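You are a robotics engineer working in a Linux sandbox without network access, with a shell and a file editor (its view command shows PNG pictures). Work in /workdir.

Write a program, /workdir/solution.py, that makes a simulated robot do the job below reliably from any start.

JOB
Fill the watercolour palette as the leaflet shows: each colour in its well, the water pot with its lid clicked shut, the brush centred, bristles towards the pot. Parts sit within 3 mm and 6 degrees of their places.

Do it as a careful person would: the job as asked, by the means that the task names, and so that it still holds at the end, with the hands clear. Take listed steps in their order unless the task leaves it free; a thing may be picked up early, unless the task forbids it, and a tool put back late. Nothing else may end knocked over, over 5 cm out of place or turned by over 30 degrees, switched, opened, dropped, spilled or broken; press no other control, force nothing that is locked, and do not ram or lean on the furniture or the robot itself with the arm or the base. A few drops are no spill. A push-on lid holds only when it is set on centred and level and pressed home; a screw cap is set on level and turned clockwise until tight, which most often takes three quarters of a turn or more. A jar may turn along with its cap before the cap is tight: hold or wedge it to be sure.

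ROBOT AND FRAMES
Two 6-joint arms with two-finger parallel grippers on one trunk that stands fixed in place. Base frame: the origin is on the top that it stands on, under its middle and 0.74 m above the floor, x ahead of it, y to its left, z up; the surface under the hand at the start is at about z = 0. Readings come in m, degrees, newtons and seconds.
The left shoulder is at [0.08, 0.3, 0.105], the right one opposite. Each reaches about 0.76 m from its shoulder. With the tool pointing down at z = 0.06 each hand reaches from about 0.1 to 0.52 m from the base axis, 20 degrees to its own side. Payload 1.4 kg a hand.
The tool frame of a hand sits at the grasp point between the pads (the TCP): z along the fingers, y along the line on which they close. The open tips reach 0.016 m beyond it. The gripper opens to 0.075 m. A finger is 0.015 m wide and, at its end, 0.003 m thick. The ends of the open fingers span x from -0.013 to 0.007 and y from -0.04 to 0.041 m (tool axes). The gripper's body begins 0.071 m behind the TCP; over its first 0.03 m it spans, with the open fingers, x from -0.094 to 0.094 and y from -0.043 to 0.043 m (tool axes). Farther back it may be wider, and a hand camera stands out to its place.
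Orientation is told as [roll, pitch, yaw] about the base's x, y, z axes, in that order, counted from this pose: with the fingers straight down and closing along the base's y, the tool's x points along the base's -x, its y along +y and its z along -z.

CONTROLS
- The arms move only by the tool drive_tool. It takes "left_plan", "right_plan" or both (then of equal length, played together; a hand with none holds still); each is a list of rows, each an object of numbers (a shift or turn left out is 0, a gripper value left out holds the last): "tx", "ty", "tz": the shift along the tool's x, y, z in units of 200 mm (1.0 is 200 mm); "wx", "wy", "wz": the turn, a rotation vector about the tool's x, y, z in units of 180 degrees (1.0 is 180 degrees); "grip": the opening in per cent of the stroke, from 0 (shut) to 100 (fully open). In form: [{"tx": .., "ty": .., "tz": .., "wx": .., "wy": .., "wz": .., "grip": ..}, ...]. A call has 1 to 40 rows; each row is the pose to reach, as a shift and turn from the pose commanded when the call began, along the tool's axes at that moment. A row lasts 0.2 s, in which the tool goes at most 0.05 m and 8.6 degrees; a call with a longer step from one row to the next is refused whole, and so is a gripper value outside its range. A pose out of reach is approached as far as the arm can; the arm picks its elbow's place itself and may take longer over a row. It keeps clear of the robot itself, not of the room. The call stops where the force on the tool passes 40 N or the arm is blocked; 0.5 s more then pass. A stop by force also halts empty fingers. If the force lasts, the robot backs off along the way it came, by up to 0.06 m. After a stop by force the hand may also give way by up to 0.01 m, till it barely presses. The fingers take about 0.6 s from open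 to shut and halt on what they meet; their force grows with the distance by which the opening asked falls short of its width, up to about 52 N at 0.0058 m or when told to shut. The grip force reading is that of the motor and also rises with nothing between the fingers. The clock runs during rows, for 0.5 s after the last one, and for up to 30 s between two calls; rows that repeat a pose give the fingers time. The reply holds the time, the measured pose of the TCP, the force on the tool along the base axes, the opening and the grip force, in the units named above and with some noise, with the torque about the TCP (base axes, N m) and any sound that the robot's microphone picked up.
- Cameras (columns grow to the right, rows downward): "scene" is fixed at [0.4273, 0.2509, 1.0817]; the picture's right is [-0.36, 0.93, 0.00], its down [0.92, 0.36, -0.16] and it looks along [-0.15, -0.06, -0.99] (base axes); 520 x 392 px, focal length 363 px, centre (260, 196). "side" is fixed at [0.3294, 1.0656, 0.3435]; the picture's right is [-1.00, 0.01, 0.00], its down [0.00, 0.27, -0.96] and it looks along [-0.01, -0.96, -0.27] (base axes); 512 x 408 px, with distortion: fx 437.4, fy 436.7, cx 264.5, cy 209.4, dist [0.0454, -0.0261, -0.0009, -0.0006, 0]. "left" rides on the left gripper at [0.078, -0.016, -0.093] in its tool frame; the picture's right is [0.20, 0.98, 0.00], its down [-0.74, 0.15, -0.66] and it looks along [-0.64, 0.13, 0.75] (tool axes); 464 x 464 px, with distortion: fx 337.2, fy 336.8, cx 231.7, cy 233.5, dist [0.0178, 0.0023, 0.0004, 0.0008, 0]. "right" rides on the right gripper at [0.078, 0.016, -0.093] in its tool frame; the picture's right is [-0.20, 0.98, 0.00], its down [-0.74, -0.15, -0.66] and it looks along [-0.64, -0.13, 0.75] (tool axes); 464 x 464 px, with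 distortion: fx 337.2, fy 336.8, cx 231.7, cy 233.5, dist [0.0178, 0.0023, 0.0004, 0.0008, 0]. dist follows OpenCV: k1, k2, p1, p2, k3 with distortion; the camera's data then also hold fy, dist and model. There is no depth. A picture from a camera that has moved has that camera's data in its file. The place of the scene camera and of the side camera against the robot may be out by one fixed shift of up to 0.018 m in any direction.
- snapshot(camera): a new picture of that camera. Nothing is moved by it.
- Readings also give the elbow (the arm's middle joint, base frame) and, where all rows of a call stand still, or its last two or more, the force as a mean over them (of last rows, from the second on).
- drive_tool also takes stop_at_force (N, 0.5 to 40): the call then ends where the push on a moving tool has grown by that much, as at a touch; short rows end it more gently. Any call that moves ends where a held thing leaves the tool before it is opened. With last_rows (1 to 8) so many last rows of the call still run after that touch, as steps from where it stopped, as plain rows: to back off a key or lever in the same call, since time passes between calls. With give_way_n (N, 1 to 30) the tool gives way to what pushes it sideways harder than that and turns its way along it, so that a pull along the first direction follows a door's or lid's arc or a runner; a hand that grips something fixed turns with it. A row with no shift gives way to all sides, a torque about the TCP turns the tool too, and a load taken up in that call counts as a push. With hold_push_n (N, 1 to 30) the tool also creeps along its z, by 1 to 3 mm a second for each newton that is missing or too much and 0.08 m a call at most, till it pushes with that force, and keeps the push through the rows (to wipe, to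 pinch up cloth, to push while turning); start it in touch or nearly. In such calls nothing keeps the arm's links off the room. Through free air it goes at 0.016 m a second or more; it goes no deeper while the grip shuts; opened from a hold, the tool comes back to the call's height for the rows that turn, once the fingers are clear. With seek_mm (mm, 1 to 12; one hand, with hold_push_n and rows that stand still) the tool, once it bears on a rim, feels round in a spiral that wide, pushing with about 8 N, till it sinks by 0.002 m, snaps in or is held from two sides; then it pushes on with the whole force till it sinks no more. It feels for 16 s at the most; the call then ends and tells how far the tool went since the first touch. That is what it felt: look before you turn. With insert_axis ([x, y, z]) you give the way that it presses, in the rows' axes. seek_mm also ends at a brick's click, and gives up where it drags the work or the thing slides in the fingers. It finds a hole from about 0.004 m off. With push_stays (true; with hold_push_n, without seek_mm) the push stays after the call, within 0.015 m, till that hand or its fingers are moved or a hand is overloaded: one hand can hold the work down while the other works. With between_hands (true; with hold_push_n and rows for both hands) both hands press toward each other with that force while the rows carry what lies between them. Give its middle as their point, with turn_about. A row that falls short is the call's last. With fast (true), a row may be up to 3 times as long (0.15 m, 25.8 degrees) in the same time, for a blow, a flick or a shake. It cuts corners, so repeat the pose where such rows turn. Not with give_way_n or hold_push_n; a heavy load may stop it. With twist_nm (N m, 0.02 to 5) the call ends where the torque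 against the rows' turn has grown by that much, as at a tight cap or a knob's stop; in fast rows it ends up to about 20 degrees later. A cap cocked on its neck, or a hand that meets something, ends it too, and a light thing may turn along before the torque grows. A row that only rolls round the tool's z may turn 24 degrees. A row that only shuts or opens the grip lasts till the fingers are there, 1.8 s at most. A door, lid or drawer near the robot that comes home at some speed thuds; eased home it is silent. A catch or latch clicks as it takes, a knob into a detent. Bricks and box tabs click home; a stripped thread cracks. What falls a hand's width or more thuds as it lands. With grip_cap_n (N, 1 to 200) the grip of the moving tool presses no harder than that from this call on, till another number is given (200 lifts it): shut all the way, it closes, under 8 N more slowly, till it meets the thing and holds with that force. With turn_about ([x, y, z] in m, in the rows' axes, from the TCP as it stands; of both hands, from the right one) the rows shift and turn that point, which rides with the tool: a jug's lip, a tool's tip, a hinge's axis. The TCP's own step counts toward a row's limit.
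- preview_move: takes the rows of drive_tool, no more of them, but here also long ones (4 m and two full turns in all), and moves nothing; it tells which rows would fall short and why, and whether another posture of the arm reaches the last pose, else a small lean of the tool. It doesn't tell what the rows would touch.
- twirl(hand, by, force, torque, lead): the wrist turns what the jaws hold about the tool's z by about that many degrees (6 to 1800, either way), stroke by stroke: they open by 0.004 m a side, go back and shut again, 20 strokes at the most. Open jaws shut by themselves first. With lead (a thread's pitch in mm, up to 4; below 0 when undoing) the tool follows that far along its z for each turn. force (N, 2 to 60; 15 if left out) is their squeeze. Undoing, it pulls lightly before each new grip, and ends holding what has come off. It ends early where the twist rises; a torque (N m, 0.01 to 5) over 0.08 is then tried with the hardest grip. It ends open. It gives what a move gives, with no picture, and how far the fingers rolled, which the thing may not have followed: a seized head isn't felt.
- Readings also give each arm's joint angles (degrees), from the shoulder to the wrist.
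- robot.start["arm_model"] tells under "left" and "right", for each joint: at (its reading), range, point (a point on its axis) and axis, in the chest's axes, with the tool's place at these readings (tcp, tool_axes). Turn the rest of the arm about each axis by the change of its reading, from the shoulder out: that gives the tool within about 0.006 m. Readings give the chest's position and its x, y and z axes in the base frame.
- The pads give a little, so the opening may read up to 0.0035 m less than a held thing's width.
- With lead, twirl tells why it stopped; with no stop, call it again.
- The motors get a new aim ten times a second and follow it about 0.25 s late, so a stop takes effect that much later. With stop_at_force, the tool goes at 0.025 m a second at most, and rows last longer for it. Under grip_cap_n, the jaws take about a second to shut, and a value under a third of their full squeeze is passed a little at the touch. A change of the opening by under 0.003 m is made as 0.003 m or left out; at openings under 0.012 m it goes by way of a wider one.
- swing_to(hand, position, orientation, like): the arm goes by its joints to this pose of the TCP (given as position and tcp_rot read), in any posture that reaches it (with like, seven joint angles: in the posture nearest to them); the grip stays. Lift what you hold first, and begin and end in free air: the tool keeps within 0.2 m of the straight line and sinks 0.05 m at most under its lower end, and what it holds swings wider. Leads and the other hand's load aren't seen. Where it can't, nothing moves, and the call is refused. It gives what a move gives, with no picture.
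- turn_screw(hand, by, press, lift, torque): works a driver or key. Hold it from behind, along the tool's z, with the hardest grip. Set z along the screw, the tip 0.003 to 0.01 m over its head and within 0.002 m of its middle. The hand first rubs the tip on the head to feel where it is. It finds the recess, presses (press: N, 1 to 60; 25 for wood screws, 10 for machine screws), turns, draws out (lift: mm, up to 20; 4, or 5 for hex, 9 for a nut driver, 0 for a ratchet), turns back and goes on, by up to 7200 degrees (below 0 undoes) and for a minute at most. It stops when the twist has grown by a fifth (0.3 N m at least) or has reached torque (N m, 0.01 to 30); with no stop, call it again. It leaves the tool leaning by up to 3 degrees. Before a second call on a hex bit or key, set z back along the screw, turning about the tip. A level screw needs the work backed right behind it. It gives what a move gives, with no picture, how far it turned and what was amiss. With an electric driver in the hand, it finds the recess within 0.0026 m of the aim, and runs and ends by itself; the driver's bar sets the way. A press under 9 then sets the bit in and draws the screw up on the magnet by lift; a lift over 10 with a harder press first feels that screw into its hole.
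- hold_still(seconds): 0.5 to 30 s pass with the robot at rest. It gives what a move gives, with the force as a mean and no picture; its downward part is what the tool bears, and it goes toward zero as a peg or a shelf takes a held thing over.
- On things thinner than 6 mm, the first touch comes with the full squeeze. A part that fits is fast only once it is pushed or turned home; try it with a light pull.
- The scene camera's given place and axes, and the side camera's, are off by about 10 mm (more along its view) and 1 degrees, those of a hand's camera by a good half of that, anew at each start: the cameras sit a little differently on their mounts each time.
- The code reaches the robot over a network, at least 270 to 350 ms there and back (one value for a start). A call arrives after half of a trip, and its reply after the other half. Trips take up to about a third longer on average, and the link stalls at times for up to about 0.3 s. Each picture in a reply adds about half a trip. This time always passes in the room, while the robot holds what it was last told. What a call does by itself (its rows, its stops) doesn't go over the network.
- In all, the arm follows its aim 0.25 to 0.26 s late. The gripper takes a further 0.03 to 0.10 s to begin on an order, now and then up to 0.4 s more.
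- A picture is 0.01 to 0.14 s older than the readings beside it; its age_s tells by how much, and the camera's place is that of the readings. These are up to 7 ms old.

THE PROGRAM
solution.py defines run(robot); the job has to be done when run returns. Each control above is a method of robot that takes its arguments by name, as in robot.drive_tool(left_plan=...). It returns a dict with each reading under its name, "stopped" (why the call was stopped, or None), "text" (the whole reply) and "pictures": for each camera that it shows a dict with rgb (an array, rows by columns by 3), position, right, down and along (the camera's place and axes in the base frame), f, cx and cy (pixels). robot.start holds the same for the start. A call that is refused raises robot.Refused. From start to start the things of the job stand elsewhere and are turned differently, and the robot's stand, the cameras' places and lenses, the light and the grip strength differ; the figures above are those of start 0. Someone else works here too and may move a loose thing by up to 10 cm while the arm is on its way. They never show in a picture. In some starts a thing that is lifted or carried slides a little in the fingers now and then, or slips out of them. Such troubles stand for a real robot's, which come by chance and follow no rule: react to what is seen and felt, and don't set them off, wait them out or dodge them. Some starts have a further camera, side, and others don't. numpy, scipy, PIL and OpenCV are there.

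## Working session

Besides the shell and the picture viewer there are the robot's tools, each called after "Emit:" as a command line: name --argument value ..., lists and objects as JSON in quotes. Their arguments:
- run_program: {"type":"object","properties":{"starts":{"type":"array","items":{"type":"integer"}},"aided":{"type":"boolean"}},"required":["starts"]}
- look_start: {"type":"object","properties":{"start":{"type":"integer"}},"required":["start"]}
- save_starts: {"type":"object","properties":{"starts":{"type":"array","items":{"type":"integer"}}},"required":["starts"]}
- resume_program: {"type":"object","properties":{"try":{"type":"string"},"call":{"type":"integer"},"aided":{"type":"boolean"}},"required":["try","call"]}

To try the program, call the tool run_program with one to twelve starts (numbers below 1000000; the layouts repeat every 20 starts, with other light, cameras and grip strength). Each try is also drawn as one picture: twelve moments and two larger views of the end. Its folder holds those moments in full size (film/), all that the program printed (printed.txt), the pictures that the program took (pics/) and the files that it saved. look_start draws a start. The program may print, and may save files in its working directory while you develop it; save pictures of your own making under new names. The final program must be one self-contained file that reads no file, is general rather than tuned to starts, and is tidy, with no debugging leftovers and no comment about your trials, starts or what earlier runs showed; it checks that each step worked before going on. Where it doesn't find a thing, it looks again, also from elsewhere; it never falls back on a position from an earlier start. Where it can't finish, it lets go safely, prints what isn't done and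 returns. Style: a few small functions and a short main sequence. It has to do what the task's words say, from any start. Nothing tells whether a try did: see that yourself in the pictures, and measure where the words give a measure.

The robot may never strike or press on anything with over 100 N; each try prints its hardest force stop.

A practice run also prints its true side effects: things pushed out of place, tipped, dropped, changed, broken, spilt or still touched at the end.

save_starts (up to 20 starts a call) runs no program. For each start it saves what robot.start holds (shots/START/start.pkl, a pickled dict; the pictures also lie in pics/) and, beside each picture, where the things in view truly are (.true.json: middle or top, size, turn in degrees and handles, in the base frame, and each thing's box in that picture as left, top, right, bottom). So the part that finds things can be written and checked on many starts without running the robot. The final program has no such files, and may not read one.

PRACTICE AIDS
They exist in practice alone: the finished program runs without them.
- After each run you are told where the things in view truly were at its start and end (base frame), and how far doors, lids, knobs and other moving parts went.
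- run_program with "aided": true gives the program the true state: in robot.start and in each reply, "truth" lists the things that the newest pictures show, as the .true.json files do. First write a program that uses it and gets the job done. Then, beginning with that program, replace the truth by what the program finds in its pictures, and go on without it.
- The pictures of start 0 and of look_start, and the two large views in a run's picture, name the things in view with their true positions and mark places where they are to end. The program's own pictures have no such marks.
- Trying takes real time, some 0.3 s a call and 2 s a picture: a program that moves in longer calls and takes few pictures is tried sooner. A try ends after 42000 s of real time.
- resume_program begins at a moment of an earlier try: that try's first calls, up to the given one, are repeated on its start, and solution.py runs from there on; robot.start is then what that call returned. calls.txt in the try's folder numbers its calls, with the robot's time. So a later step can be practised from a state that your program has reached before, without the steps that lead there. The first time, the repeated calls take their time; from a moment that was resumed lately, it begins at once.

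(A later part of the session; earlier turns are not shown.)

```bash
cd /workdir && cat src/d_arm.py src/e_world.py src/f_clear.py
```

```text
# ---------------------------------------------------------------- the arm

JOINTS = [0, 1, 3, 4, 5, 6]
FRICTION = np.array([0.2, 0.35, 0.35, 0.35, 0.3, 0.25]) * DEG
SHAKE = np.array([0.3, 0.55, -0.7, 0.6, 0.3, 0.35]) * DEG
STIFFNESS = np.array([80, 80, 80, 22, 22, 22])
STROKE, ELBOW_BEND = 75 * MM, 32 * DEG
CAMERA = np.array([78, -16, -93]) * MM


class Chain:
    """The kinematics of an arm: three parallel joints between a base joint and a two-joint wrist."""

    def __init__(self, model, chest):
        self.rest, self.limits = np.radians(model['at'])[JOINTS], np.radians(model['range'])[JOINTS]
        self.points, self.axes = np.array(model['point'])[JOINTS] + chest, unit(np.array(model['axis'])[JOINTS])
        self.tool = pose(Rotation.from_matrix(np.transpose(model['tool_axes'])).as_matrix(), np.add(model['tcp'], chest))
        self.wrist = self.points[5] + self.axes[5] * ((self.points[4] - self.points[5]) @ self.axes[5])

    def motions(self, q):
        """How each link has moved from the model's posture."""
        steps = [about(p, axis * a) for p, axis, a in zip(self.points, self.axes, q - self.rest)]
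        return list(itertools.accumulate(steps, np.matmul))

    def forward(self, q):
        return self.motions(q)[-1] @ self.tool

    def inverse(self, T):
        """The joint angles for a pose, whatever their limits; None beyond the arm's length."""
        (base, shoulder, elbow, hand, _, _), (up, side, _, _, swivel, roll) = self.points, self.axes
        motion = T @ inv(self.tool)
        first = angle(self.wrist - base, apply(motion, self.wrist) - base, up)
        motion = about(base, -first * up) @ motion
        pointing = motion[:3, :3] @ roll
        pitch = angle(np.cross(side, roll), np.cross(side, pointing), side)
        fifth = angle(roll, turn(-pitch * side) @ pointing, swivel)
        sixth = angle(swivel, turn(-fifth * swivel) @ turn(-pitch * side) @ motion[:3, :3] @ swivel, roll)
        goal = apply(motion, self.wrist) + turn(pitch * side) @ (hand - self.wrist) - shoulder
        upper, fore = elbow - shoulder, hand - elbow
        cosine = (goal @ goal - upper @ upper - fore @ fore) / (2 * norm(upper) * norm(fore))
        if abs(cosine) > 1:
            return None
        third = np.arccos(cosine) - angle(upper, fore, side)
        second = angle(upper + turn(third * side) @ fore, goal, side)
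        middle = self.limits.mean(1)
        q = self.rest + [first, second, third, pitch - second - third, fifth, sixth]
        return (q - middle + np.pi) % (2 * np.pi) - np.pi + middle

    def load(self, q):
        """Roughly the torque of the arm's weight about each joint."""
        links = self.motions(q)
        masses = ((1, 1.3, self.points[1:3].mean(0)), (2, 1.0, self.points[2:4].mean(0)), (3, 0.5, self.points[4]),
                  (4, 0.4, self.points[4]), (5, 0.8, apply(self.tool, np.array([-44, 0, -110]) * MM)))
        moments = np.array([[*(mass * apply(links[link], place)), mass] for link, mass, place in masses])
        beyond = np.cumsum(np.vstack([np.zeros(4), moments])[::-1], 0)[::-1]
        arms = [b[:3] - b[3] * apply(link, p) for b, link, p in zip(beyond, links, self.points)]
        return np.sum(np.cross(arms, -9.8 * Z) * [link[:3, :3] @ a for link, a in zip(links, self.axes)], 1)


class Arm:
    """The left arm. Poses are true ones: the joints' offsets and sag are allowed for."""

    def __init__(self, robot):
        self.robot, self.reply = robot, robot.start
        self.chain = Chain(robot.start['arm_model']['left'], robot.start['chest position'])
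        self.told_mount = inv(self.chain.tool) @ Picture(robot.start['pictures']['left']).pose
        self.mount = pose(self.told_mount[:3, :3], CAMERA)
        self.offsets, self.sag = np.zeros(6), np.array([0, 0.0005, 0.0015, 0.012, 0.003, 0])
        self.angles, self.droop, self.heard = self.chain.rest, np.zeros(6), ''
        self.aim, self.adrift = self.chain.tool, True

    @property
    def opening(self):
        return self.reply['left_opening']

    @property
    def tool(self):
        return self.true_pose(self.angles)

    def true_pose(self, q):
        return self.chain.forward(q + self.offsets + self.sag * self.chain.load(q))

    def reaches(self, T, margin=3 * DEG):
        q = self.chain.inverse(T)
        low, high = self.chain.limits.T
        return q is not None and q[2] > ELBOW_BEND and all((low + margin < q - self.offsets) & (q - self.offsets < high - margin))

    def joints(self, T):
        q = self.chain.inverse(T)
        if q is None:
            raise Trouble('a pose is out of reach')
        return q - self.offsets - self.sag * self.chain.load(q)

    def call(self, control, **arguments):
        try:
            return getattr(self.robot, control)(**arguments)
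        except self.robot.Refused as refusal:
            raise Trouble(f'{control} was refused: {refusal}') from refusal

    def note(self, reply):
        self.reply, self.heard = reply, self.heard + str(reply.get('heard', ''))
        R = Rotation.from_euler('xyz', reply['left_tcp_rot'], degrees=True).as_matrix()
        self.read = pose(R @ DOWN, reply['left_position'])
        q = self.chain.inverse(self.read)
        self.angles = np.radians(reply['left_joint angles'])[JOINTS] if q is None else q

    def swing(self, T):
        """Go to a pose by the joints, which also tells anew what pose the robot was last commanded."""
        aim = self.chain.forward(self.joints(T))
        rot = Rotation.from_matrix(aim[:3, :3] @ DOWN).as_euler('xyz', degrees=True)
        self.note(self.call('swing_to', hand='left', position=aim[:3, 3].tolist(), orientation=rot.tolist(),
                            like=list(self.reply['left_joint angles'])))
        self.aim, self.adrift = aim, False

    def play(self, postures, opening=None, slack=20 * MM, **options):
        """Run through joint postures, one to a row, and end within the slack of the last one."""
        postures = np.clip(postures, *(self.chain.limits.T + [[DEG / 2], [-DEG / 2]]))
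        for first in range(0, len(postures), 40):
            aims = [self.chain.forward(q) for q in postures[first:first + 40]]
            rows = [dict(zip(('tx', 'ty', 'tz', 'wx', 'wy', 'wz'), (between(self.aim, T) / np.repeat([0.2, np.pi], 3)).tolist()))
                    for T in aims]
            if opening is not None:
                rows[0]['grip'] = float(np.clip(100 * opening / STROKE, 0, 100))
            self.note(self.call('drive_tool', left_plan=rows, **options))
            self.aim = aims[-1]
            if self.reply['stopped'] or norm(between(self.aim, self.read)[:3]) > slack:
                self.aim, self.adrift = self.read, True
                raise Trouble(self.reply['stopped'] or 'the arm did not get where it was sent')

    def spaced(self, postures, step):
        """Postures from the commanded one through the given ones, at most a row's step apart."""
        out = [self.chain.inverse(self.aim)]
        for q in postures:
            start = out[-1]
            path = [self.chain.forward(start + f * (q - start)) for f in np.linspace(0, 1, 5)]
            gaps = np.array([between(A, B) for A, B in zip(path, path[1:])])
            count = int(4 * max(norm(gaps[:, :3], axis=1).max() / step, norm(gaps[:, 3:], axis=1).max() / (7 * DEG))) + 1
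            out += [start + (q - start) * (i + 1) / count for i in range(count)]
        return out[1:]

    def glide(self, poses, step):
        """Move through nearby poses in straight lines, leading each joint by its friction."""
        here, path = self.tool, []
        for T in poses:
            gap = between(here, T)
            count = int(max(norm(gap[:3]) / step, norm(gap[3:]) / (6 * step))) + 1
            path += [self.joints(here @ nudge(gap * (i + 1) / count)) for i in range(count)]
            here = T
        postures, behind = [], self.angles
        for q in path:
            lead = np.clip(2 * (q - behind), -FRICTION, FRICTION)
            postures.append(q + lead + self.droop)
            behind = np.clip(behind, q - FRICTION / 2, q + FRICTION / 2)
        self.play(self.spaced(postures, 0.04))

    def settle(self, T):
        """Go to a nearby pose and shake the joints free of their friction there."""
        q = self.joints(T)
        way = self.spaced([q + self.droop], 6 * MM)
        shakes = [way[-1] + SHAKE * size * (-1) ** i for i, size in enumerate(np.linspace(1.6, 0.6, 6)) for _ in range(2)]
        self.play(way + shakes + way[-1:])
        self.droop = np.clip(self.droop + 0.3 * (q - self.angles), -FRICTION, FRICTION)

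    def lean_on(self, T, point, force):
        """Aim the joints beyond a pose, just so that their springs push a point down with about that force."""
        q = self.joints(T)
        levers = [(apply(self.chain.forward(q + 1e-4 * e) - self.chain.forward(q), point))[2] / 1e-4 for e in np.eye(6)]
        beyond = q - force * np.array(levers) / STIFFNESS
        self.play(self.spaced([beyond], 3 * MM) + [beyond] * 3, slack=np.inf)

    def grip(self, opening, force=None):
        options = {} if force is None else dict(grip_cap_n=force)
        self.play([self.chain.inverse(self.aim)] * 2, opening, **options)

    def look(self):
        picture = Picture(self.robot.snapshot(camera='left')['pictures']['left'])
        q = self.chain.inverse(picture.pose @ inv(self.told_mount))
        self.angles = self.angles if q is None else q
        tool = self.tool
        picture.pose = tool @ self.mount
        picture.hand = [Solid(apply(tool, hull)) for hull in hand_hulls(self.opening)]
        return picture


# ---------------------------------------------------------------- the things on the table

def lying(step, turns, *tilts):
    """Attitudes with some tilts about a thing's x and y, each at all headings."""
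    return [turn(yaw * DEG * Z) @ turn(np.r_[tilt, 0] * DEG) for tilt in tilts for yaw in range(0, turns, step)]


class Thing:
    """Something with an outline to find in pictures and convex hulls to keep clear of; it is round about its spindle."""
    tone, hulls, spindle, pose = 'white', (), np.zeros(3), None

    def __init__(self, name):
        self.name = name

    def solids(self):
        return [] if self.pose is None else [Solid(apply(self.pose, hull)) for hull in self.hulls]

    def covers(self, point):
        """Whether a point lies on the thing as seen from above."""
        return any(solid.distance(np.r_[point[:2], solid.centre[2]]) < 6 * MM for solid in self.solids())


class Board(Thing):
    tone, hulls = 'grey', [box((640, 270, 30), -15 * Z)]

    def outline(self, eye):
        return frame((0, 0, 0), 640, 270, (40, 20), -1, 0, 0.02)


class Leaflet(Thing):
    hulls = [np.array([(x, y, z) for x in (-215, 215) for y, z in ((-100, 0), (52, 268), (100, 268), (100, 0))]) * MM]

    def outline(self, eye):
        a, b, c, d = (-210, -96, 2), (210, -96, 2), (210, 57, 265), (-210, 57, 265)
        return np.vstack([edge(a, b, Y, 30), edge(d, c, -Y, 30), edge(a, d, X, 20), edge(b, c, -X, 20)])


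class Palette(Thing):
    hulls = [box((250, 150, 20), -10 * Z)] + [box((8, 17, 17), (x, -56, 8.5)) for x in (-40, 20)]
    rim = frame((0, 0, 0), 250, 150, (30, 18), -1, 0, 0.02)

    def __init__(self, parts):
        super().__init__('palette')
        self.parts = parts

    def outline(self, eye):
        return np.vstack([self.rim] + [part.mark() + np.r_[part.place[:3, 3], np.zeros(7)] for part in self.parts])


class Part(Thing):
    """A thing that belongs at a place in the palette's frame."""
    bite, twins, flips = 7 * MM, [np.eye(4)], [np.eye(4)]
    axis, slack, doubt = Z, 0, (10, 10, 4, 10, 10, 10)
    play, depth = 3 * MM, 4 * MM

    def __init__(self, name, place=None, tint=None):
        super().__init__(name)
        self.place, self.tint, self.last_seen, self.done = place, tint, None, False

    def lose(self):
        if self.pose is not None:
            self.last_seen, self.pose = self.pose[:3, 3], None

    def mismatch(self, picture, T):
        """How unlike the part's colour the picture is at a pose, allowing for glare, shade and a colour cast."""
        tint, points = self.look_from(unit(apply(inv(T), picture.eye)))
        points = apply(T, points)[picture.shows(apply(T, points))]
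        if len(points) < 4:
            return 2.0
        error, glare, shade = picture.colour(points) - tint, 0.35 * np.subtract(255, tint), 0.15 * np.array(tint)
        return np.sqrt(error @ np.linalg.solve(100 * AXES + np.outer(glare, glare) + np.outer(shade, shade), error))

    def look_from(self, side):
        """The colour that it shows to one side, and where."""
        return self.tint, self.face

    def mark(self):
        """What shows of its place on the palette."""
        return np.zeros((0, 10))

    def holds(self):
        """Pairs of a closing direction and an upward one, in its own frame."""
        up = AXES[np.abs(self.pose[2, :3]).argmax()]
        return [(side * axis, up * np.sign(self.pose[2, :3] @ up)) for axis in AXES if not axis @ up for side in (-1, 1)]

    def extent(self, axis):
        return np.ptp(self.hulls[0] @ axis)

    def lands(self, up):
        """How far from upright it comes to rest when it is let go with that side up."""
        planes = self.shape.planes
        return np.arccos(-planes[np.argmax(planes[:, :3] @ up / planes[:, 3]), 2])

    def shape(self):
        return Solid(self.hulls[0])


class Pan(Part):
    hulls, twins, flips = [box(PAN_SIZE)], [np.eye(4), pose(turn(np.pi * Z))], [np.eye(4), pose(turn(np.pi * Y))]
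    paint, well = frame((0, 0, 6.7), 21.3, 33.3, (6, 9)), frame(-Z, 25.2, 37.2, (4, 5))
    face = grid((-4, 0, 4), (-8, 0, 8), [7]) * MM
    rests = lying(15, 180, (0, 0)) + lying(20, 360, (20, 0), (0, 25), (90, 0), (0, 90))

    def outline(self, eye):
        painted = unit(eye)[2] > 0.2 and self.name != 'white pan'
        return np.vstack([tub_outline(eye)] + [self.paint] * int(painted))

    def look_from(self, side):
        return (self.tint, self.face) if side[2] > 0.2 else (PAINTS['white'], self.face * [0.5, 0.5, 0])

    def mark(self):
        return self.paint[1::2] if self.done else self.well

    def ways_in(self):
        """Dip one corner into the well, draw it into the well's corner, and lay the pan level."""
        for sides in grid((-1, 1), (-1, 1), [0]):
            tilt, corner = np.cross(Z, sides * [7.5, 5, 0]) * DEG, (sides - Z) * PAN_SIZE / 2 * MM
            yield [shift((sides * aside + Z * up) * MM) @ about(corner, tilt * share)
                   for aside, up, share in ((-2.6, 11, 1), (-2.6, 2.5, 1), (5, 2.5, 1), (5, 1, 0.2), (1, 0.5, 0))]


class Round(Part):
    spindle, twins = Z, [level((0, 0, 0), yaw * DEG) for yaw in range(0, 360, 15)]

    def holds(self):
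        if abs(self.pose[2, 2]) < 0.7:
            up = unit(self.pose[2, :3] * [1, 1, 0])
            return [(side * np.cross(Z, up), up) for side in (-1, 1)]
        return [(across, Z * np.sign(self.pose[2, 2])) for across in ring(16)]


class Pot(Round):
    tone, hulls, bite = 'grey', [drum(22, -18, 18)], 15 * MM
    face, rests = ring(8) * 12 * MM + 18 * MM * Z, [AXES] + lying(15, 360, (15, 0), (90, 0))

    def outline(self, eye):
        blur = max(0.5, 4 * norm(eye))
        return np.vstack(drum_outline(eye, 21.6 + blur, 17.9, 1) + [circle(17.9 * Z, 21.6 - blur, 36)] * int(eye[2] > 0))

    def mark(self):
        return super().mark() if self.done else circle(-8 * Z, 22.8, 24)

    def ways_in(self):
        for side in ring(4):
            tilt, edge_point = np.cross(Z, side) * 6 * DEG, (22 * side - 18 * Z) * MM
            yield [shift((side * aside + Z * up) * MM) @ about(edge_point, tilt * share)
                   for aside, up, share in ((-2.5, 15, 1), (-2.5, 6.5, 1), (5, 6.5, 1), (5, 3, 0.2), (1, 0, 0))]


class Lid(Round):
    tone, hulls, bite, depth = 'grey', [drum(25, -6, 6)], 9 * MM, 3.3 * MM
    face, rests = ring(8) * 15 * MM + 6 * MM * Z, [AXES] + lying(30, 360, (15, 0))

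    def outline(self, eye):
        return np.vstack(drum_outline(eye, 25.1, 5.6, 0))

    def ways_in(self):
        for side in ring(4):
            tilt, edge_point = np.cross(Z, side) * 12 * DEG, (23 * side - 6 * Z) * MM
            yield [shift((side * aside + Z * up) * MM) @ about(edge_point, tilt * share)
                   for aside, up, share in ((4, 14, 1), (4, 0, 1), (-6, 0, 1), (-6, -1, 0.4), (-3, -3, 0), (0, -1, 0))]


class Brush(Part):
    tone, hulls, bite = 'red', [box((173, 11, 11))], 10 * MM
    face, rests = np.linspace(-55 * MM * X, 20 * MM * X, 9), lying(4, 360, (0, 0))
    axis, slack, doubt = X, 0.1, (10, 10, 4, 2, 2, 5)
    spindle, play = X, 1.8 * MM

    def outline(self, eye):
        handle = ((-86.7, -61.5, (3, 5.45), 6), (-61.5, 38.3, (5.45, 5.45), 18))
        sides = [side for a, b, radii, count in handle for side in limb(a * X, b * X, radii, eye, count)]
        return np.vstack(sides + [band(-86.7, 3, eye, X, 1), band(38.3, 5.3, eye, -X, 1), band(58.5, 5, eye, X, 0)])

    def holds(self):
        return [(side * Y, Z) for side in (-1, 1)]

    def ways_in(self):
        yield [shift(up * MM * Z) for up in (17, 0)]


def all_parts():
    """The parts in the order of the leaflet's steps, each with its place."""
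    pans = [Pan(f'{colour} pan', shift((well + Z) * MM), PAINTS[colour]) for colour, well in zip(PAINTS, WELLS)]
    return pans + [Pot('water pot', shift((POT_WELL + 8 * Z) * MM), (175, 173, 169)),
                   Lid('lid', shift((POT_WELL + 23 * Z) * MM), (108, 176, 169)),
                   Brush('brush', shift(np.array([1.4, -56, 10.5]) * MM), (200, 100, 85))]


# ---------------------------------------------------------------- keeping clear of them

def wire(corners, gap):
    """The corners, and points along all lines between them."""
    points = np.vstack([np.linspace(a, b, int(norm(a - b) / gap) + 2) for a, b in itertools.combinations(corners, 2)])
    return np.vstack([corners, points[np.unique((points / (0.6 * gap)).round(), axis=0, return_index=True)[1]]])


ARM_BASE = np.array([0.06, 0.3, 0])
RIGHT_BASE, RIGHT_REST = np.array([0.06, -0.3, 0]), np.array([0.24, -0.48, 0.14])
FIXTURES = [Solid(corners) for corners in (
    box((4000, 4000, 100), -50 * Z), drum(58, 0, 110), drum(52, 0, 170) + ARM_BASE,
    np.vstack([drum(32, 0, 800), drum(65, 0, 400) + RIGHT_BASE]),
    np.vstack([drum(65, 0, 400) + RIGHT_BASE, drum(80, -20, 260) + RIGHT_REST]))]
FLOOR = Solid(box((4000, 4000, 60)))
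BALL = unit(grid(*[(-1, 0, 1)] * 3))
FINGER_POINTS = np.vstack([wire(np.array(piece) * MM, gap * MM) for piece, gap in zip(FINGER_PIECES, (6, 16))])
BODY_POINTS = np.vstack([wire(box((108, 110, 26), (-42, 0, -78)), 30 * MM), drum(34, -190, -130) - 44 * MM * X,
                         np.linspace([-0.01, 0, -0.11], CAMERA, 8)])


def clearance(arm, T, opening, solids, load=np.zeros((0, 3))):
    """The least gap between the hand, with the points that it carries, and the solids."""
    finger = FINGER_POINTS + Y * opening / 2
    camera = arm.mount[:3, 3] + 19 * MM * BALL + 5 * MM * unit(CAMERA)
    wrist = apply(T @ inv(arm.chain.tool), arm.chain.wrist)
    motor = wrist + 0.055 * unit(np.cross(np.cross(Z, wrist - ARM_BASE), -T[:3, 2])) + 0.045 * BALL
    points = np.vstack([apply(T, np.vstack([finger, finger * [1, -1, 1], BODY_POINTS, camera, load])), motor])
    return min(solid.distance(points).min() for solid in solids if norm(solid.centre - T[:3, 3]) < solid.radius + 0.3)


def outward(p):
    return unit((p - ARM_BASE) * [1, 1, 0])


def stance(p, lean, roll):
    """The tool's axes over a place: leaned away from the arm's base, then rolled."""
    return turn(heading(outward(p)) * Z) @ turn(-lean * DEG * Y) @ DOWN @ turn(roll * DEG * Z)


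def exits(arm, T):
    """Postures above a pose, drawn in or leaned only as far as need be."""
    out, found = outward(T[:3, 3]), []
    for height in (0.02, 0.045, 0.08, 0.13):
        options = sorted(grid((0, 15, 30, 50, 80, -20), (0, 7, 15, 30)), key=lambda c: abs(c[0]) + 2 * c[1])
        poses = (shift(height * Z - back * MM * out) @ about(T[:3, 3], lean * DEG * np.cross(out, Z)) @ T for back, lean in options)
        found += [arm.joints(above) for above in itertools.islice(filter(arm.reaches, poses), 1)]
    return found


def route(arm, goal, opening, solids, load):
    """The shortest of some chains of postures that lead to a pose clear of the solids."""
    start, first, last = arm.tool, arm.angles, arm.joints(goal)
    ends = [(T[:3, 3], clearance(arm, T, opening, solids, load) - 2 * MM) for T in (start, goal)]

    @functools.cache
    def free(a, b, margin):
        for q in np.linspace(a, b, int(np.abs(np.subtract(b, a)).max() / (3 * DEG)) + 3)[1:]:
            T = arm.true_pose(q)
            need = min([margin] + [gap + 0.25 * max(norm(T[:3, 3] - p) - 0.01, 0) for p, gap in ends])
            if clearance(arm, T, opening, solids, load) < need:
                return False
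        return True

    hubs = [[np.r_[first[0] * a + last[0] * (1 - a), np.radians([0, 100, 65, 90]), first[5] * b + last[5] * (1 - b)]]
            for a, b in grid((0, 0.5, 1), (0, 0.5, 1))]
    hubs += [[np.r_[0, hubs[0][0][1:5], q[5]] for q in (first, last)]]
    ups, downs = ([[]] + [[q] for q in exits(arm, T)] for T in (start, goal))
    paths = [[first] + up + hub + down + [last] for up in ups for hub in [[]] + hubs for down in downs]
    paths.sort(key=lambda path: norm(np.diff(path, axis=0) * [1, 1, 1, 0.5, 0.5, 0.2], axis=1).sum())
    for margin, path in itertools.product((20 * MM, 10 * MM, 2 * MM), paths):
        if all(free(tuple(a), tuple(b), margin) for a, b in zip(path, path[1:])):
            return path[1:]
    raise Trouble('there is no clear way for the arm')


def viewpoints(arm, target, solids, distance, roll=0, lean=0):
    """Poses from which the hand's camera looks steeply at a place, past the fingertips; the best come first."""
    options = []
    for leaning, rolling, farther, raise_by in grid(range(-10, 50, 10), range(-100, 101, 25), (0, 0.03, 0.07), (14, 0)):
        R = stance(target, leaning, rolling)
        ray = R @ arm.mount[:3, :3] @ turn(raise_by * DEG * X) @ Z
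        T = pose(R, target - (distance + farther) * ray - R @ arm.mount[:3, 3])
        cost = 60 * (1 + ray[2]) + 150 * farther + abs(rolling - roll) / 6 + abs(leaning - lean) / 6 - raise_by / 5
        options.append((cost, T))
    for _, T in sorted(options, key=lambda option: option[0]):
        if arm.reaches(T) and clearance(arm, T, STROKE, solids) > 25 * MM:
            yield T
```

```bash
cd /workdir && cat src/g_calibrate.py src/h_bench.py src/i_survey.py
```

```text
# ---------------------------------------------------------------- calibration

def find_mount(arm, picture):
    """Where the hand's camera sits against the fingers, from their outline in its picture."""
    fingers = Thing('fingers')
    fingers.tone, fingers.outline = 'grey', lambda eye: finger_outline(arm.opening)
    picture.pose, picture.hand = pose(arm.told_mount[:3, :3], CAMERA), []
    guesses = [shift(depth * MM * picture.pose[:3, 2] + across * MM * picture.pose[:3, 0])
               for depth in range(-21, 22, 3) for across in (-8, 0, 8)]
    T, score = picture.search(fingers, guesses, 0.02, (8, 8, 8, 0.4, 0.4, 0.4))
    return inv(T) @ picture.pose, score


def fit_arm(arm, views, palette):
    """Joint offsets and camera mount that make all views agree on a level palette; gives its pose."""
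    mount = arm.mount

    def misfit(x):
        arm.offsets, arm.mount = x[:6], mount @ nudge(x[6:12])
        lying = level(np.r_[palette[:2, 3], PALETTE_TOP] + x[12:15], heading(palette[:, 0]) + x[15])
        return lying, np.array([between(arm.true_pose(q), lying @ inv(seen) @ inv(arm.mount)) for q, seen in views])

    spread = np.r_[np.array([0.2, 1.5, 1.5, 2, 2, 3]) * DEG, [0.5 * MM] * 3, [0.3 * DEG] * 3, 0.1, 0.1, 1.5 * MM, 1]
    noise = np.repeat([0.7 * MM, 0.2 * DEG], 3)
    best = least_squares(lambda x: np.r_[(misfit(x)[1] / noise).ravel(), x / spread], np.zeros(16), x_scale=spread, loss='soft_l1')
    lying, errors = misfit(best.x)
    return lying, np.median(norm(errors[:, :3], axis=1))


# ---------------------------------------------------------------- the arm among the things

class Bench:
    """The arm, where the things are believed to be, and what the hand holds."""

    def __init__(self, robot):
        self.robot, self.arm, self.parts = robot, Arm(robot), all_parts()
        self.palette, self.board, self.leaflet = Palette(self.parts), Board('board'), Leaflet('leaflet')
        self.clutter, self.held, self.grasp, self.correction = [], None, None, np.eye(4)
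        self.grasps_tried, self.ways_tried = [], []

    def solids(self, *apart):
        things = [self.palette, self.board, self.leaflet] + self.parts
        return FIXTURES + self.clutter + [solid for thing in things if thing not in apart for solid in thing.solids()]

    def set_palette(self, T):
        self.palette.pose = T
        for part in self.parts:
            if part.done:
                part.pose = T @ part.place

    def travel(self, goal, opening=None):
        """Go to a pose in free air, round everything that is known."""
        load = apply(self.grasp, wire(self.held.hulls[0], 12 * MM)) if self.held else np.zeros((0, 3))
        path = route(self.arm, goal, max(self.arm.opening, opening or 0), self.solids(self.held) + [FLOOR], load)
        self.arm.play(self.arm.spaced(path, 0.03) + path[-1:], opening, slack=10 * MM)
        if self.arm.adrift:
            self.arm.swing(goal)

    def view(self, target, distance, roll=0, lean=0, opening=STROKE):
        """Take a picture of a place from above."""
        for T in itertools.islice(viewpoints(self.arm, target, self.solids() + [FLOOR], distance, roll, lean), 0, 25, 5):
            try:
                self.travel(T, opening)
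                return self.arm.look()
            except Trouble:
                continue
        raise Trouble('there is no place to look from')

    def spot(self, thing, picture, spread, turns=(), axes=AXES):
        """A thing's pose in a picture, sought where it was and then shifted and turned; and the score."""
        picture.blockers = self.solids(thing, self.board)[len(FIXTURES):]
        near = picture.fit(thing, thing.pose, spread, axes)
        if near[1] > 0.7:
            return near
        guesses = [thing.pose] + [about(thing.pose[:3, 3], axes @ vector * DEG) @ thing.pose for vector in turns]
        far, score = picture.search(thing, guesses, 0.015, spread, axes)
        return (far, score) if score > near[1] + 0.04 else near

    def check_palette(self, picture):
        T, score = self.spot(self.palette, picture, (4, 4, 2, 0.5, 0.5, 1))
        if score < 0.5:
            raise Trouble('the palette is not where it was')
        self.set_palette(T)

    def sees(self, part, picture, spread):
        """Whether a loose part lies about where it is thought to; it is then known more exactly."""
        T, score = self.spot(part, picture, spread, np.vstack([12 * ring(8), 24 * ring(8), [10 * Z, -10 * Z]]))
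        print('   mismatch', round(part.mismatch(picture, T), 1))
        if score > 0.45 and part.mismatch(picture, T) < 9:
            part.pose = T
        else:
            part.lose()
        return part.pose is not None

    def check_loose(self, part, picture):
        if not self.sees(part, picture, (3, 3, 2, 4, 4, 4)):
            raise Trouble(f'the {part.name} is not where it was')

    def release(self):
        part, self.held = self.held, None
        part.pose = self.arm.tool @ self.grasp
        return part

    def feel_grip(self):
        """Forget a part that is no longer between the fingers."""
        if self.held and abs(self.arm.opening + MM - self.held.extent(self.grasp[1, :3])) > 4 * MM:
            self.release().lose()
        return self.held is not None

    def check_held(self, part, picture):
        """Find how the part sits between the fingers."""
        if not self.feel_grip():
            raise Trouble(f'the {part.name} is not between the fingers')
        tool = self.arm.tool
        part.pose = tool @ self.grasp
        T, score = self.spot(part, picture, (2, 0.4, 2, 1, 6, 1), np.outer(range(-45, 46, 10), Y), tool[:3, :3])
        if score > 0.4:
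            part.pose, self.grasp = T, inv(tool) @ T


# ---------------------------------------------------------------- finding the large things

PLAN = np.dstack(np.meshgrid(np.arange(0, 0.9, 0.002), np.arange(-0.4, 0.8, 0.002), [0.015], indexing='ij'))
ASIDE = [pose(stance(place, 0, 0), place) for place in np.array([[0.14, 0.46, 0.11], [0.17, 0.62, 0.14]])]


def headings(p, step, turns=360):
    return [level(p, yaw * DEG) for yaw in range(0, turns, step)]


def levelled(T, height):
    return level(np.r_[T[:2, 3], height], heading(T[:, 0]))


def mounds(picture):
    """Corners of hulls round the large yellow things that lie about, such as a rag."""
    red, green, blue = np.moveaxis(picture.sample(picture.pixels(PLAN)), -1, 0)
    yellow = (green - blue - np.maximum(red - green, 0) > 32) & picture.shows(PLAN.reshape(-1, 3)).reshape(red.shape)
    count, labels = cv2.connectedComponents(cv2.morphologyEx(yellow.astype(np.uint8), cv2.MORPH_OPEN, np.ones((15, 15))))
    patches = [PLAN[labels == label] * [1, 1, 0] for label in range(1, count)]
    rims = [points[ConvexHull(points[:, :2]).vertices] for points in patches]
    return [np.vstack([rim, 0.6 * rim + 0.4 * rim.mean(0) + 0.05 * Z]) for rim in rims]


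def overview(bench):
    """Move the arm aside and find the large things in the fixed camera's picture, which is returned."""
    for aside in ASIDE[::1 if bench.held else -1]:
        bench.travel(aside)
        scene = Picture(bench.robot.snapshot(camera='scene')['pictures']['scene'])
        scene.pose = bench.correction @ scene.pose
        guesses = headings((0.35, 0.15, PALETTE_TOP), 3)
        T, score = scene.search(bench.palette, guesses, 0.25, (30, 30, 25, 1, 1, 2), tries=12)
        print('palette', score)
        if score > 0.4:
            bench.set_palette(levelled(T, PALETTE_TOP))
            scene.pose = bench.palette.pose @ inv(T) @ scene.pose
            furnish(bench, scene)
            if bench.board.pose is not None:
                return scene
    raise Trouble('the palette and its board are not in sight')


def furnish(bench, scene):
    """Place the board, the leaflet and any clutter."""
    for thing, height, away in ((bench.board, BOARD_TOP, 0), (bench.leaflet, 0, 0.25)):
        guesses = [T @ shift(away * Y) for T in headings(np.r_[bench.palette.pose[:2, 3], height], 2)]
        T, score = scene.search(thing, guesses, 0.15, (20, 20, 3, 0.3, 0.3, 2), tries=12)
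        thing.pose = levelled(T, height) if score > 0.35 else thing.pose
        print(thing.name, score)
    scene.blockers = bench.leaflet.solids() + [Solid(apply(bench.palette.pose, box((270, 170, 40))))]
    bench.clutter = [Solid(corners) for corners in mounds(scene)]
    scene.blockers = bench.leaflet.solids() + FIXTURES[1:]


def calibrate(bench):
    """Look at the palette from several sides to learn where the hand truly is."""
    arm, palette, views = bench.arm, bench.palette, []
    if bench.leaflet.pose is not None:
        bench.clutter.append(Solid(apply(bench.leaflet.pose, np.vstack([corner + 0.025 * BALL for corner in Leaflet.hulls[0]]))))
    for aside, roll, lean, distance in ((0, 0, 0, 0.24), (50, -75, 0, 0.18), (50, 50, 20, 0.2), (-40, 100, 10, 0.18),
                                        (-40, -25, 30, 0.18), (0, -100, 10, 0.22), (-20, 25, -10, 0.18)):
        middle = palette.pose[:3, 3]
        picture = bench.view(middle + aside * MM * outward(middle), distance, roll, lean)
        guesses = [shift(up * Z) @ about(middle, yaw * DEG * Z) @ palette.pose for yaw in range(-6, 7, 2) for up in (-0.01, 0, 0.01)]
        T, score = picture.search(palette, guesses, 0.05, (20, 20, 20, 4, 4, 4))
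        print('calibration view', score)
        if score > 0.5:
            views.append((arm.angles, inv(picture.pose) @ T))
            palette.pose = levelled(T, PALETTE_TOP)
    if len(views) < 4:
        raise Trouble('the hand does not see the palette well enough')
    palette.pose, error = fit_arm(arm, views, palette.pose)
    print('offsets', np.degrees(arm.offsets), error)


def get_ready(bench):
    arm = bench.arm
    arm.mount, _ = find_mount(arm, Picture(bench.robot.start['pictures']['left']))
    arm.call('swing_to', hand='right', position=RIGHT_REST.tolist(), orientation=[0, -5, -45])
    arm.swing(shift(0.03 * Z) @ arm.tool)
    overview(bench)
    seen = bench.palette.pose
    calibrate(bench)
    bench.correction = bench.palette.pose @ inv(seen)


# ---------------------------------------------------------------- finding the parts

def blobs(picture, least):
    """Places within reach that have edges on all sides as seen from above, the plainest first."""
    plan = cv2.GaussianBlur(picture.sample(picture.pixels(PLAN)), (0, 0), 0.8)
    slope, walls = np.stack(np.gradient(plan, axis=(0, 1)), -1), []
    for x, y, _ in ring(12):
        wall = np.maximum(norm(slope @ [x, y], axis=2) - 0.6 * norm(slope @ [y, -x], axis=2), 0)
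        walls.append(np.max([np.roll(wall, (round(r * x), round(r * y)), (0, 1)) for r in range(2, 14)], 0))
    enclosed = cv2.GaussianBlur(np.exp(np.log1p(walls).mean(0)), (0, 0), 3)
    peaks = (enclosed == cv2.dilate(enclosed, np.ones((15, 15)))) & (enclosed > least)
    points = PLAN[peaks][np.argsort(-enclosed[peaks])]
    return [p for p in points[picture.shows(points)] if 0.09 < norm(p - ARM_BASE) < 0.69]


def ground(bench, eye, point):
    """The place on the pot, the palette, the board or the table where a thing lies that is seen through a point."""
    pots = [(POT_TOP, part) for part in bench.parts if part.done and isinstance(part, Pot)]
    for top, thing in pots + [(PALETTE_TOP, bench.palette), (BOARD_TOP, bench.board), (MM, None)]:
        foot = eye + (point - eye) * (top + 0.01 - eye[2]) / (point[2] - eye[2]) - 0.01 * Z
        if thing is None or any(solid.distance(foot - 5 * MM * Z) < 0 for solid in thing.solids()):
            return foot


def sightings(bench, picture, scene, points, wanted):
    """What the things at some points of a picture could be: a part, its pose and a cost for each guess."""
    found = []
    for probe, weight in PROBES:
        parts = [part for part in wanted if type(part) is type(probe)]
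        for point in points[:1 if isinstance(probe, Brush) else None] * bool(parts):
            foot = ground(bench, picture.eye, point)
            guesses = [pose(R, foot + Z * probe.extent(R[2]) / 2) for R in probe.rests]
            T, score = picture.search(probe, guesses, 0.6 * probe.extent(Y) + probe.slack, probe.doubt, tries=3)
            score *= weight * min(0.2 + picture.shows(apply(T, picture.trace(probe.outline, T)[0][:, :3])).mean(), 1)
            for part, flip in itertools.product(parts * int(score > 0.5), probe.flips):
                cost = 15 * (0.8 - score) + 10 * norm(T[:3, 3] - picture.eye) + 4 * np.sqrt(abs(1 - (T @ flip)[2, 2]))
                found.append((part, T @ flip, cost + part.mismatch(picture, T @ flip) + part.mismatch(scene, T @ flip)))
    return found


def match(found, wanted):
    """Give each part one sighting, no two of them at the same place, in the cheapest way; returns the costs."""
    places, best = [], {}
    for part, T, cost in sorted(found, key=lambda sighting: sighting[2]):
        if all(norm(T[:3, 3] - p) > 0.02 for p in places):
            places.append(T[:3, 3])
        best.setdefault((part, np.argmin([norm(T[:3, 3] - p) for p in places])), (cost, T))
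    options = [[best.get((part, i), (UNLIKE, None)) for i in range(len(places) + len(wanted))] for part in wanted]
    costs = {}
    for row, column in zip(*linear_sum_assignment([[cost for cost, _ in line] for line in options])):
        costs[wanted[row]], wanted[row].pose = options[row][column]
    return costs


def take_stock(bench):
    """Find the parts that are not where they were thought to be.

    The fixed camera tells where to look, and the hand's camera what lies there.
    """
    scene = overview(bench)
    if bench.held:
        return
    board, = bench.board.solids()
    hints = [p for p in blobs(scene, 10) if board.distance(p) < 0.25][:30]
    known = [part for part in bench.parts if part.done or any(part.covers(p) for p in hints)]
    wanted = [part for part in bench.parts if part not in known]
    found, costs = [], {}

    def look_at(target, roll):
        """Look for the wanted parts round a place; gives a test of what else that picture has shown well."""
        try:
            picture = bench.view(target, 0.17, roll)
        except Trouble:
            return lambda p: False
        picture.blockers = scene.blockers
        near = [p for p in [target] + blobs(picture, 14) if norm(p - picture.eye) < 0.3]
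        found.extend((part, T, cost) for part, T, cost in sightings(bench, picture, scene, near, wanted)
                     if all(norm(T[:3, 3] - other.pose[:3, 3]) > 0.011 for other in known))
        costs.update(match(found, wanted))
        return lambda p: norm(p - picture.eye) < 0.23 and picture.shows(p + 0.03 * ring(4)).all()

    for part in wanted:
        part.lose()
    for part in wanted:
        if part.last_seen is not None and costs.get(part, UNLIKE) > 8:
            look_at(part.last_seen, 0)
    everywhere = sorted(TABLE[board.distance(TABLE) < 0.2], key=board.distance)
    for points, roll, limit in ((hints, 0, 8), (hints, 70, 10.5), (everywhere, -40, UNLIKE)):
        while True:
            sure = known + [part for part in costs if costs[part] < limit]
            points = [p for p in points if not any(part.covers(p) for part in sure)]
            if not points or len(sure) == len(bench.parts):
                break
            shown = look_at(points[0], roll)
            points = [p for p in points[1:] if not shown(p)]
    print('stock', {part.name: round(float(cost), 1) for part, cost in costs.items()})


TABLE = np.array([p for p in grid(np.arange(0.03, 0.75, 0.05), np.arange(-0.3, 0.75, 0.05), [0.015]) if 0.1 < norm(p - ARM_BASE) < 0.67])
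PROBES = [(Pan('white pan'), 0.88), (Pan('pan'), 1), (Pot('pot'), 1), (Lid('lid'), 1), (Brush('brush'), 1)]
UNLIKE = 13
```

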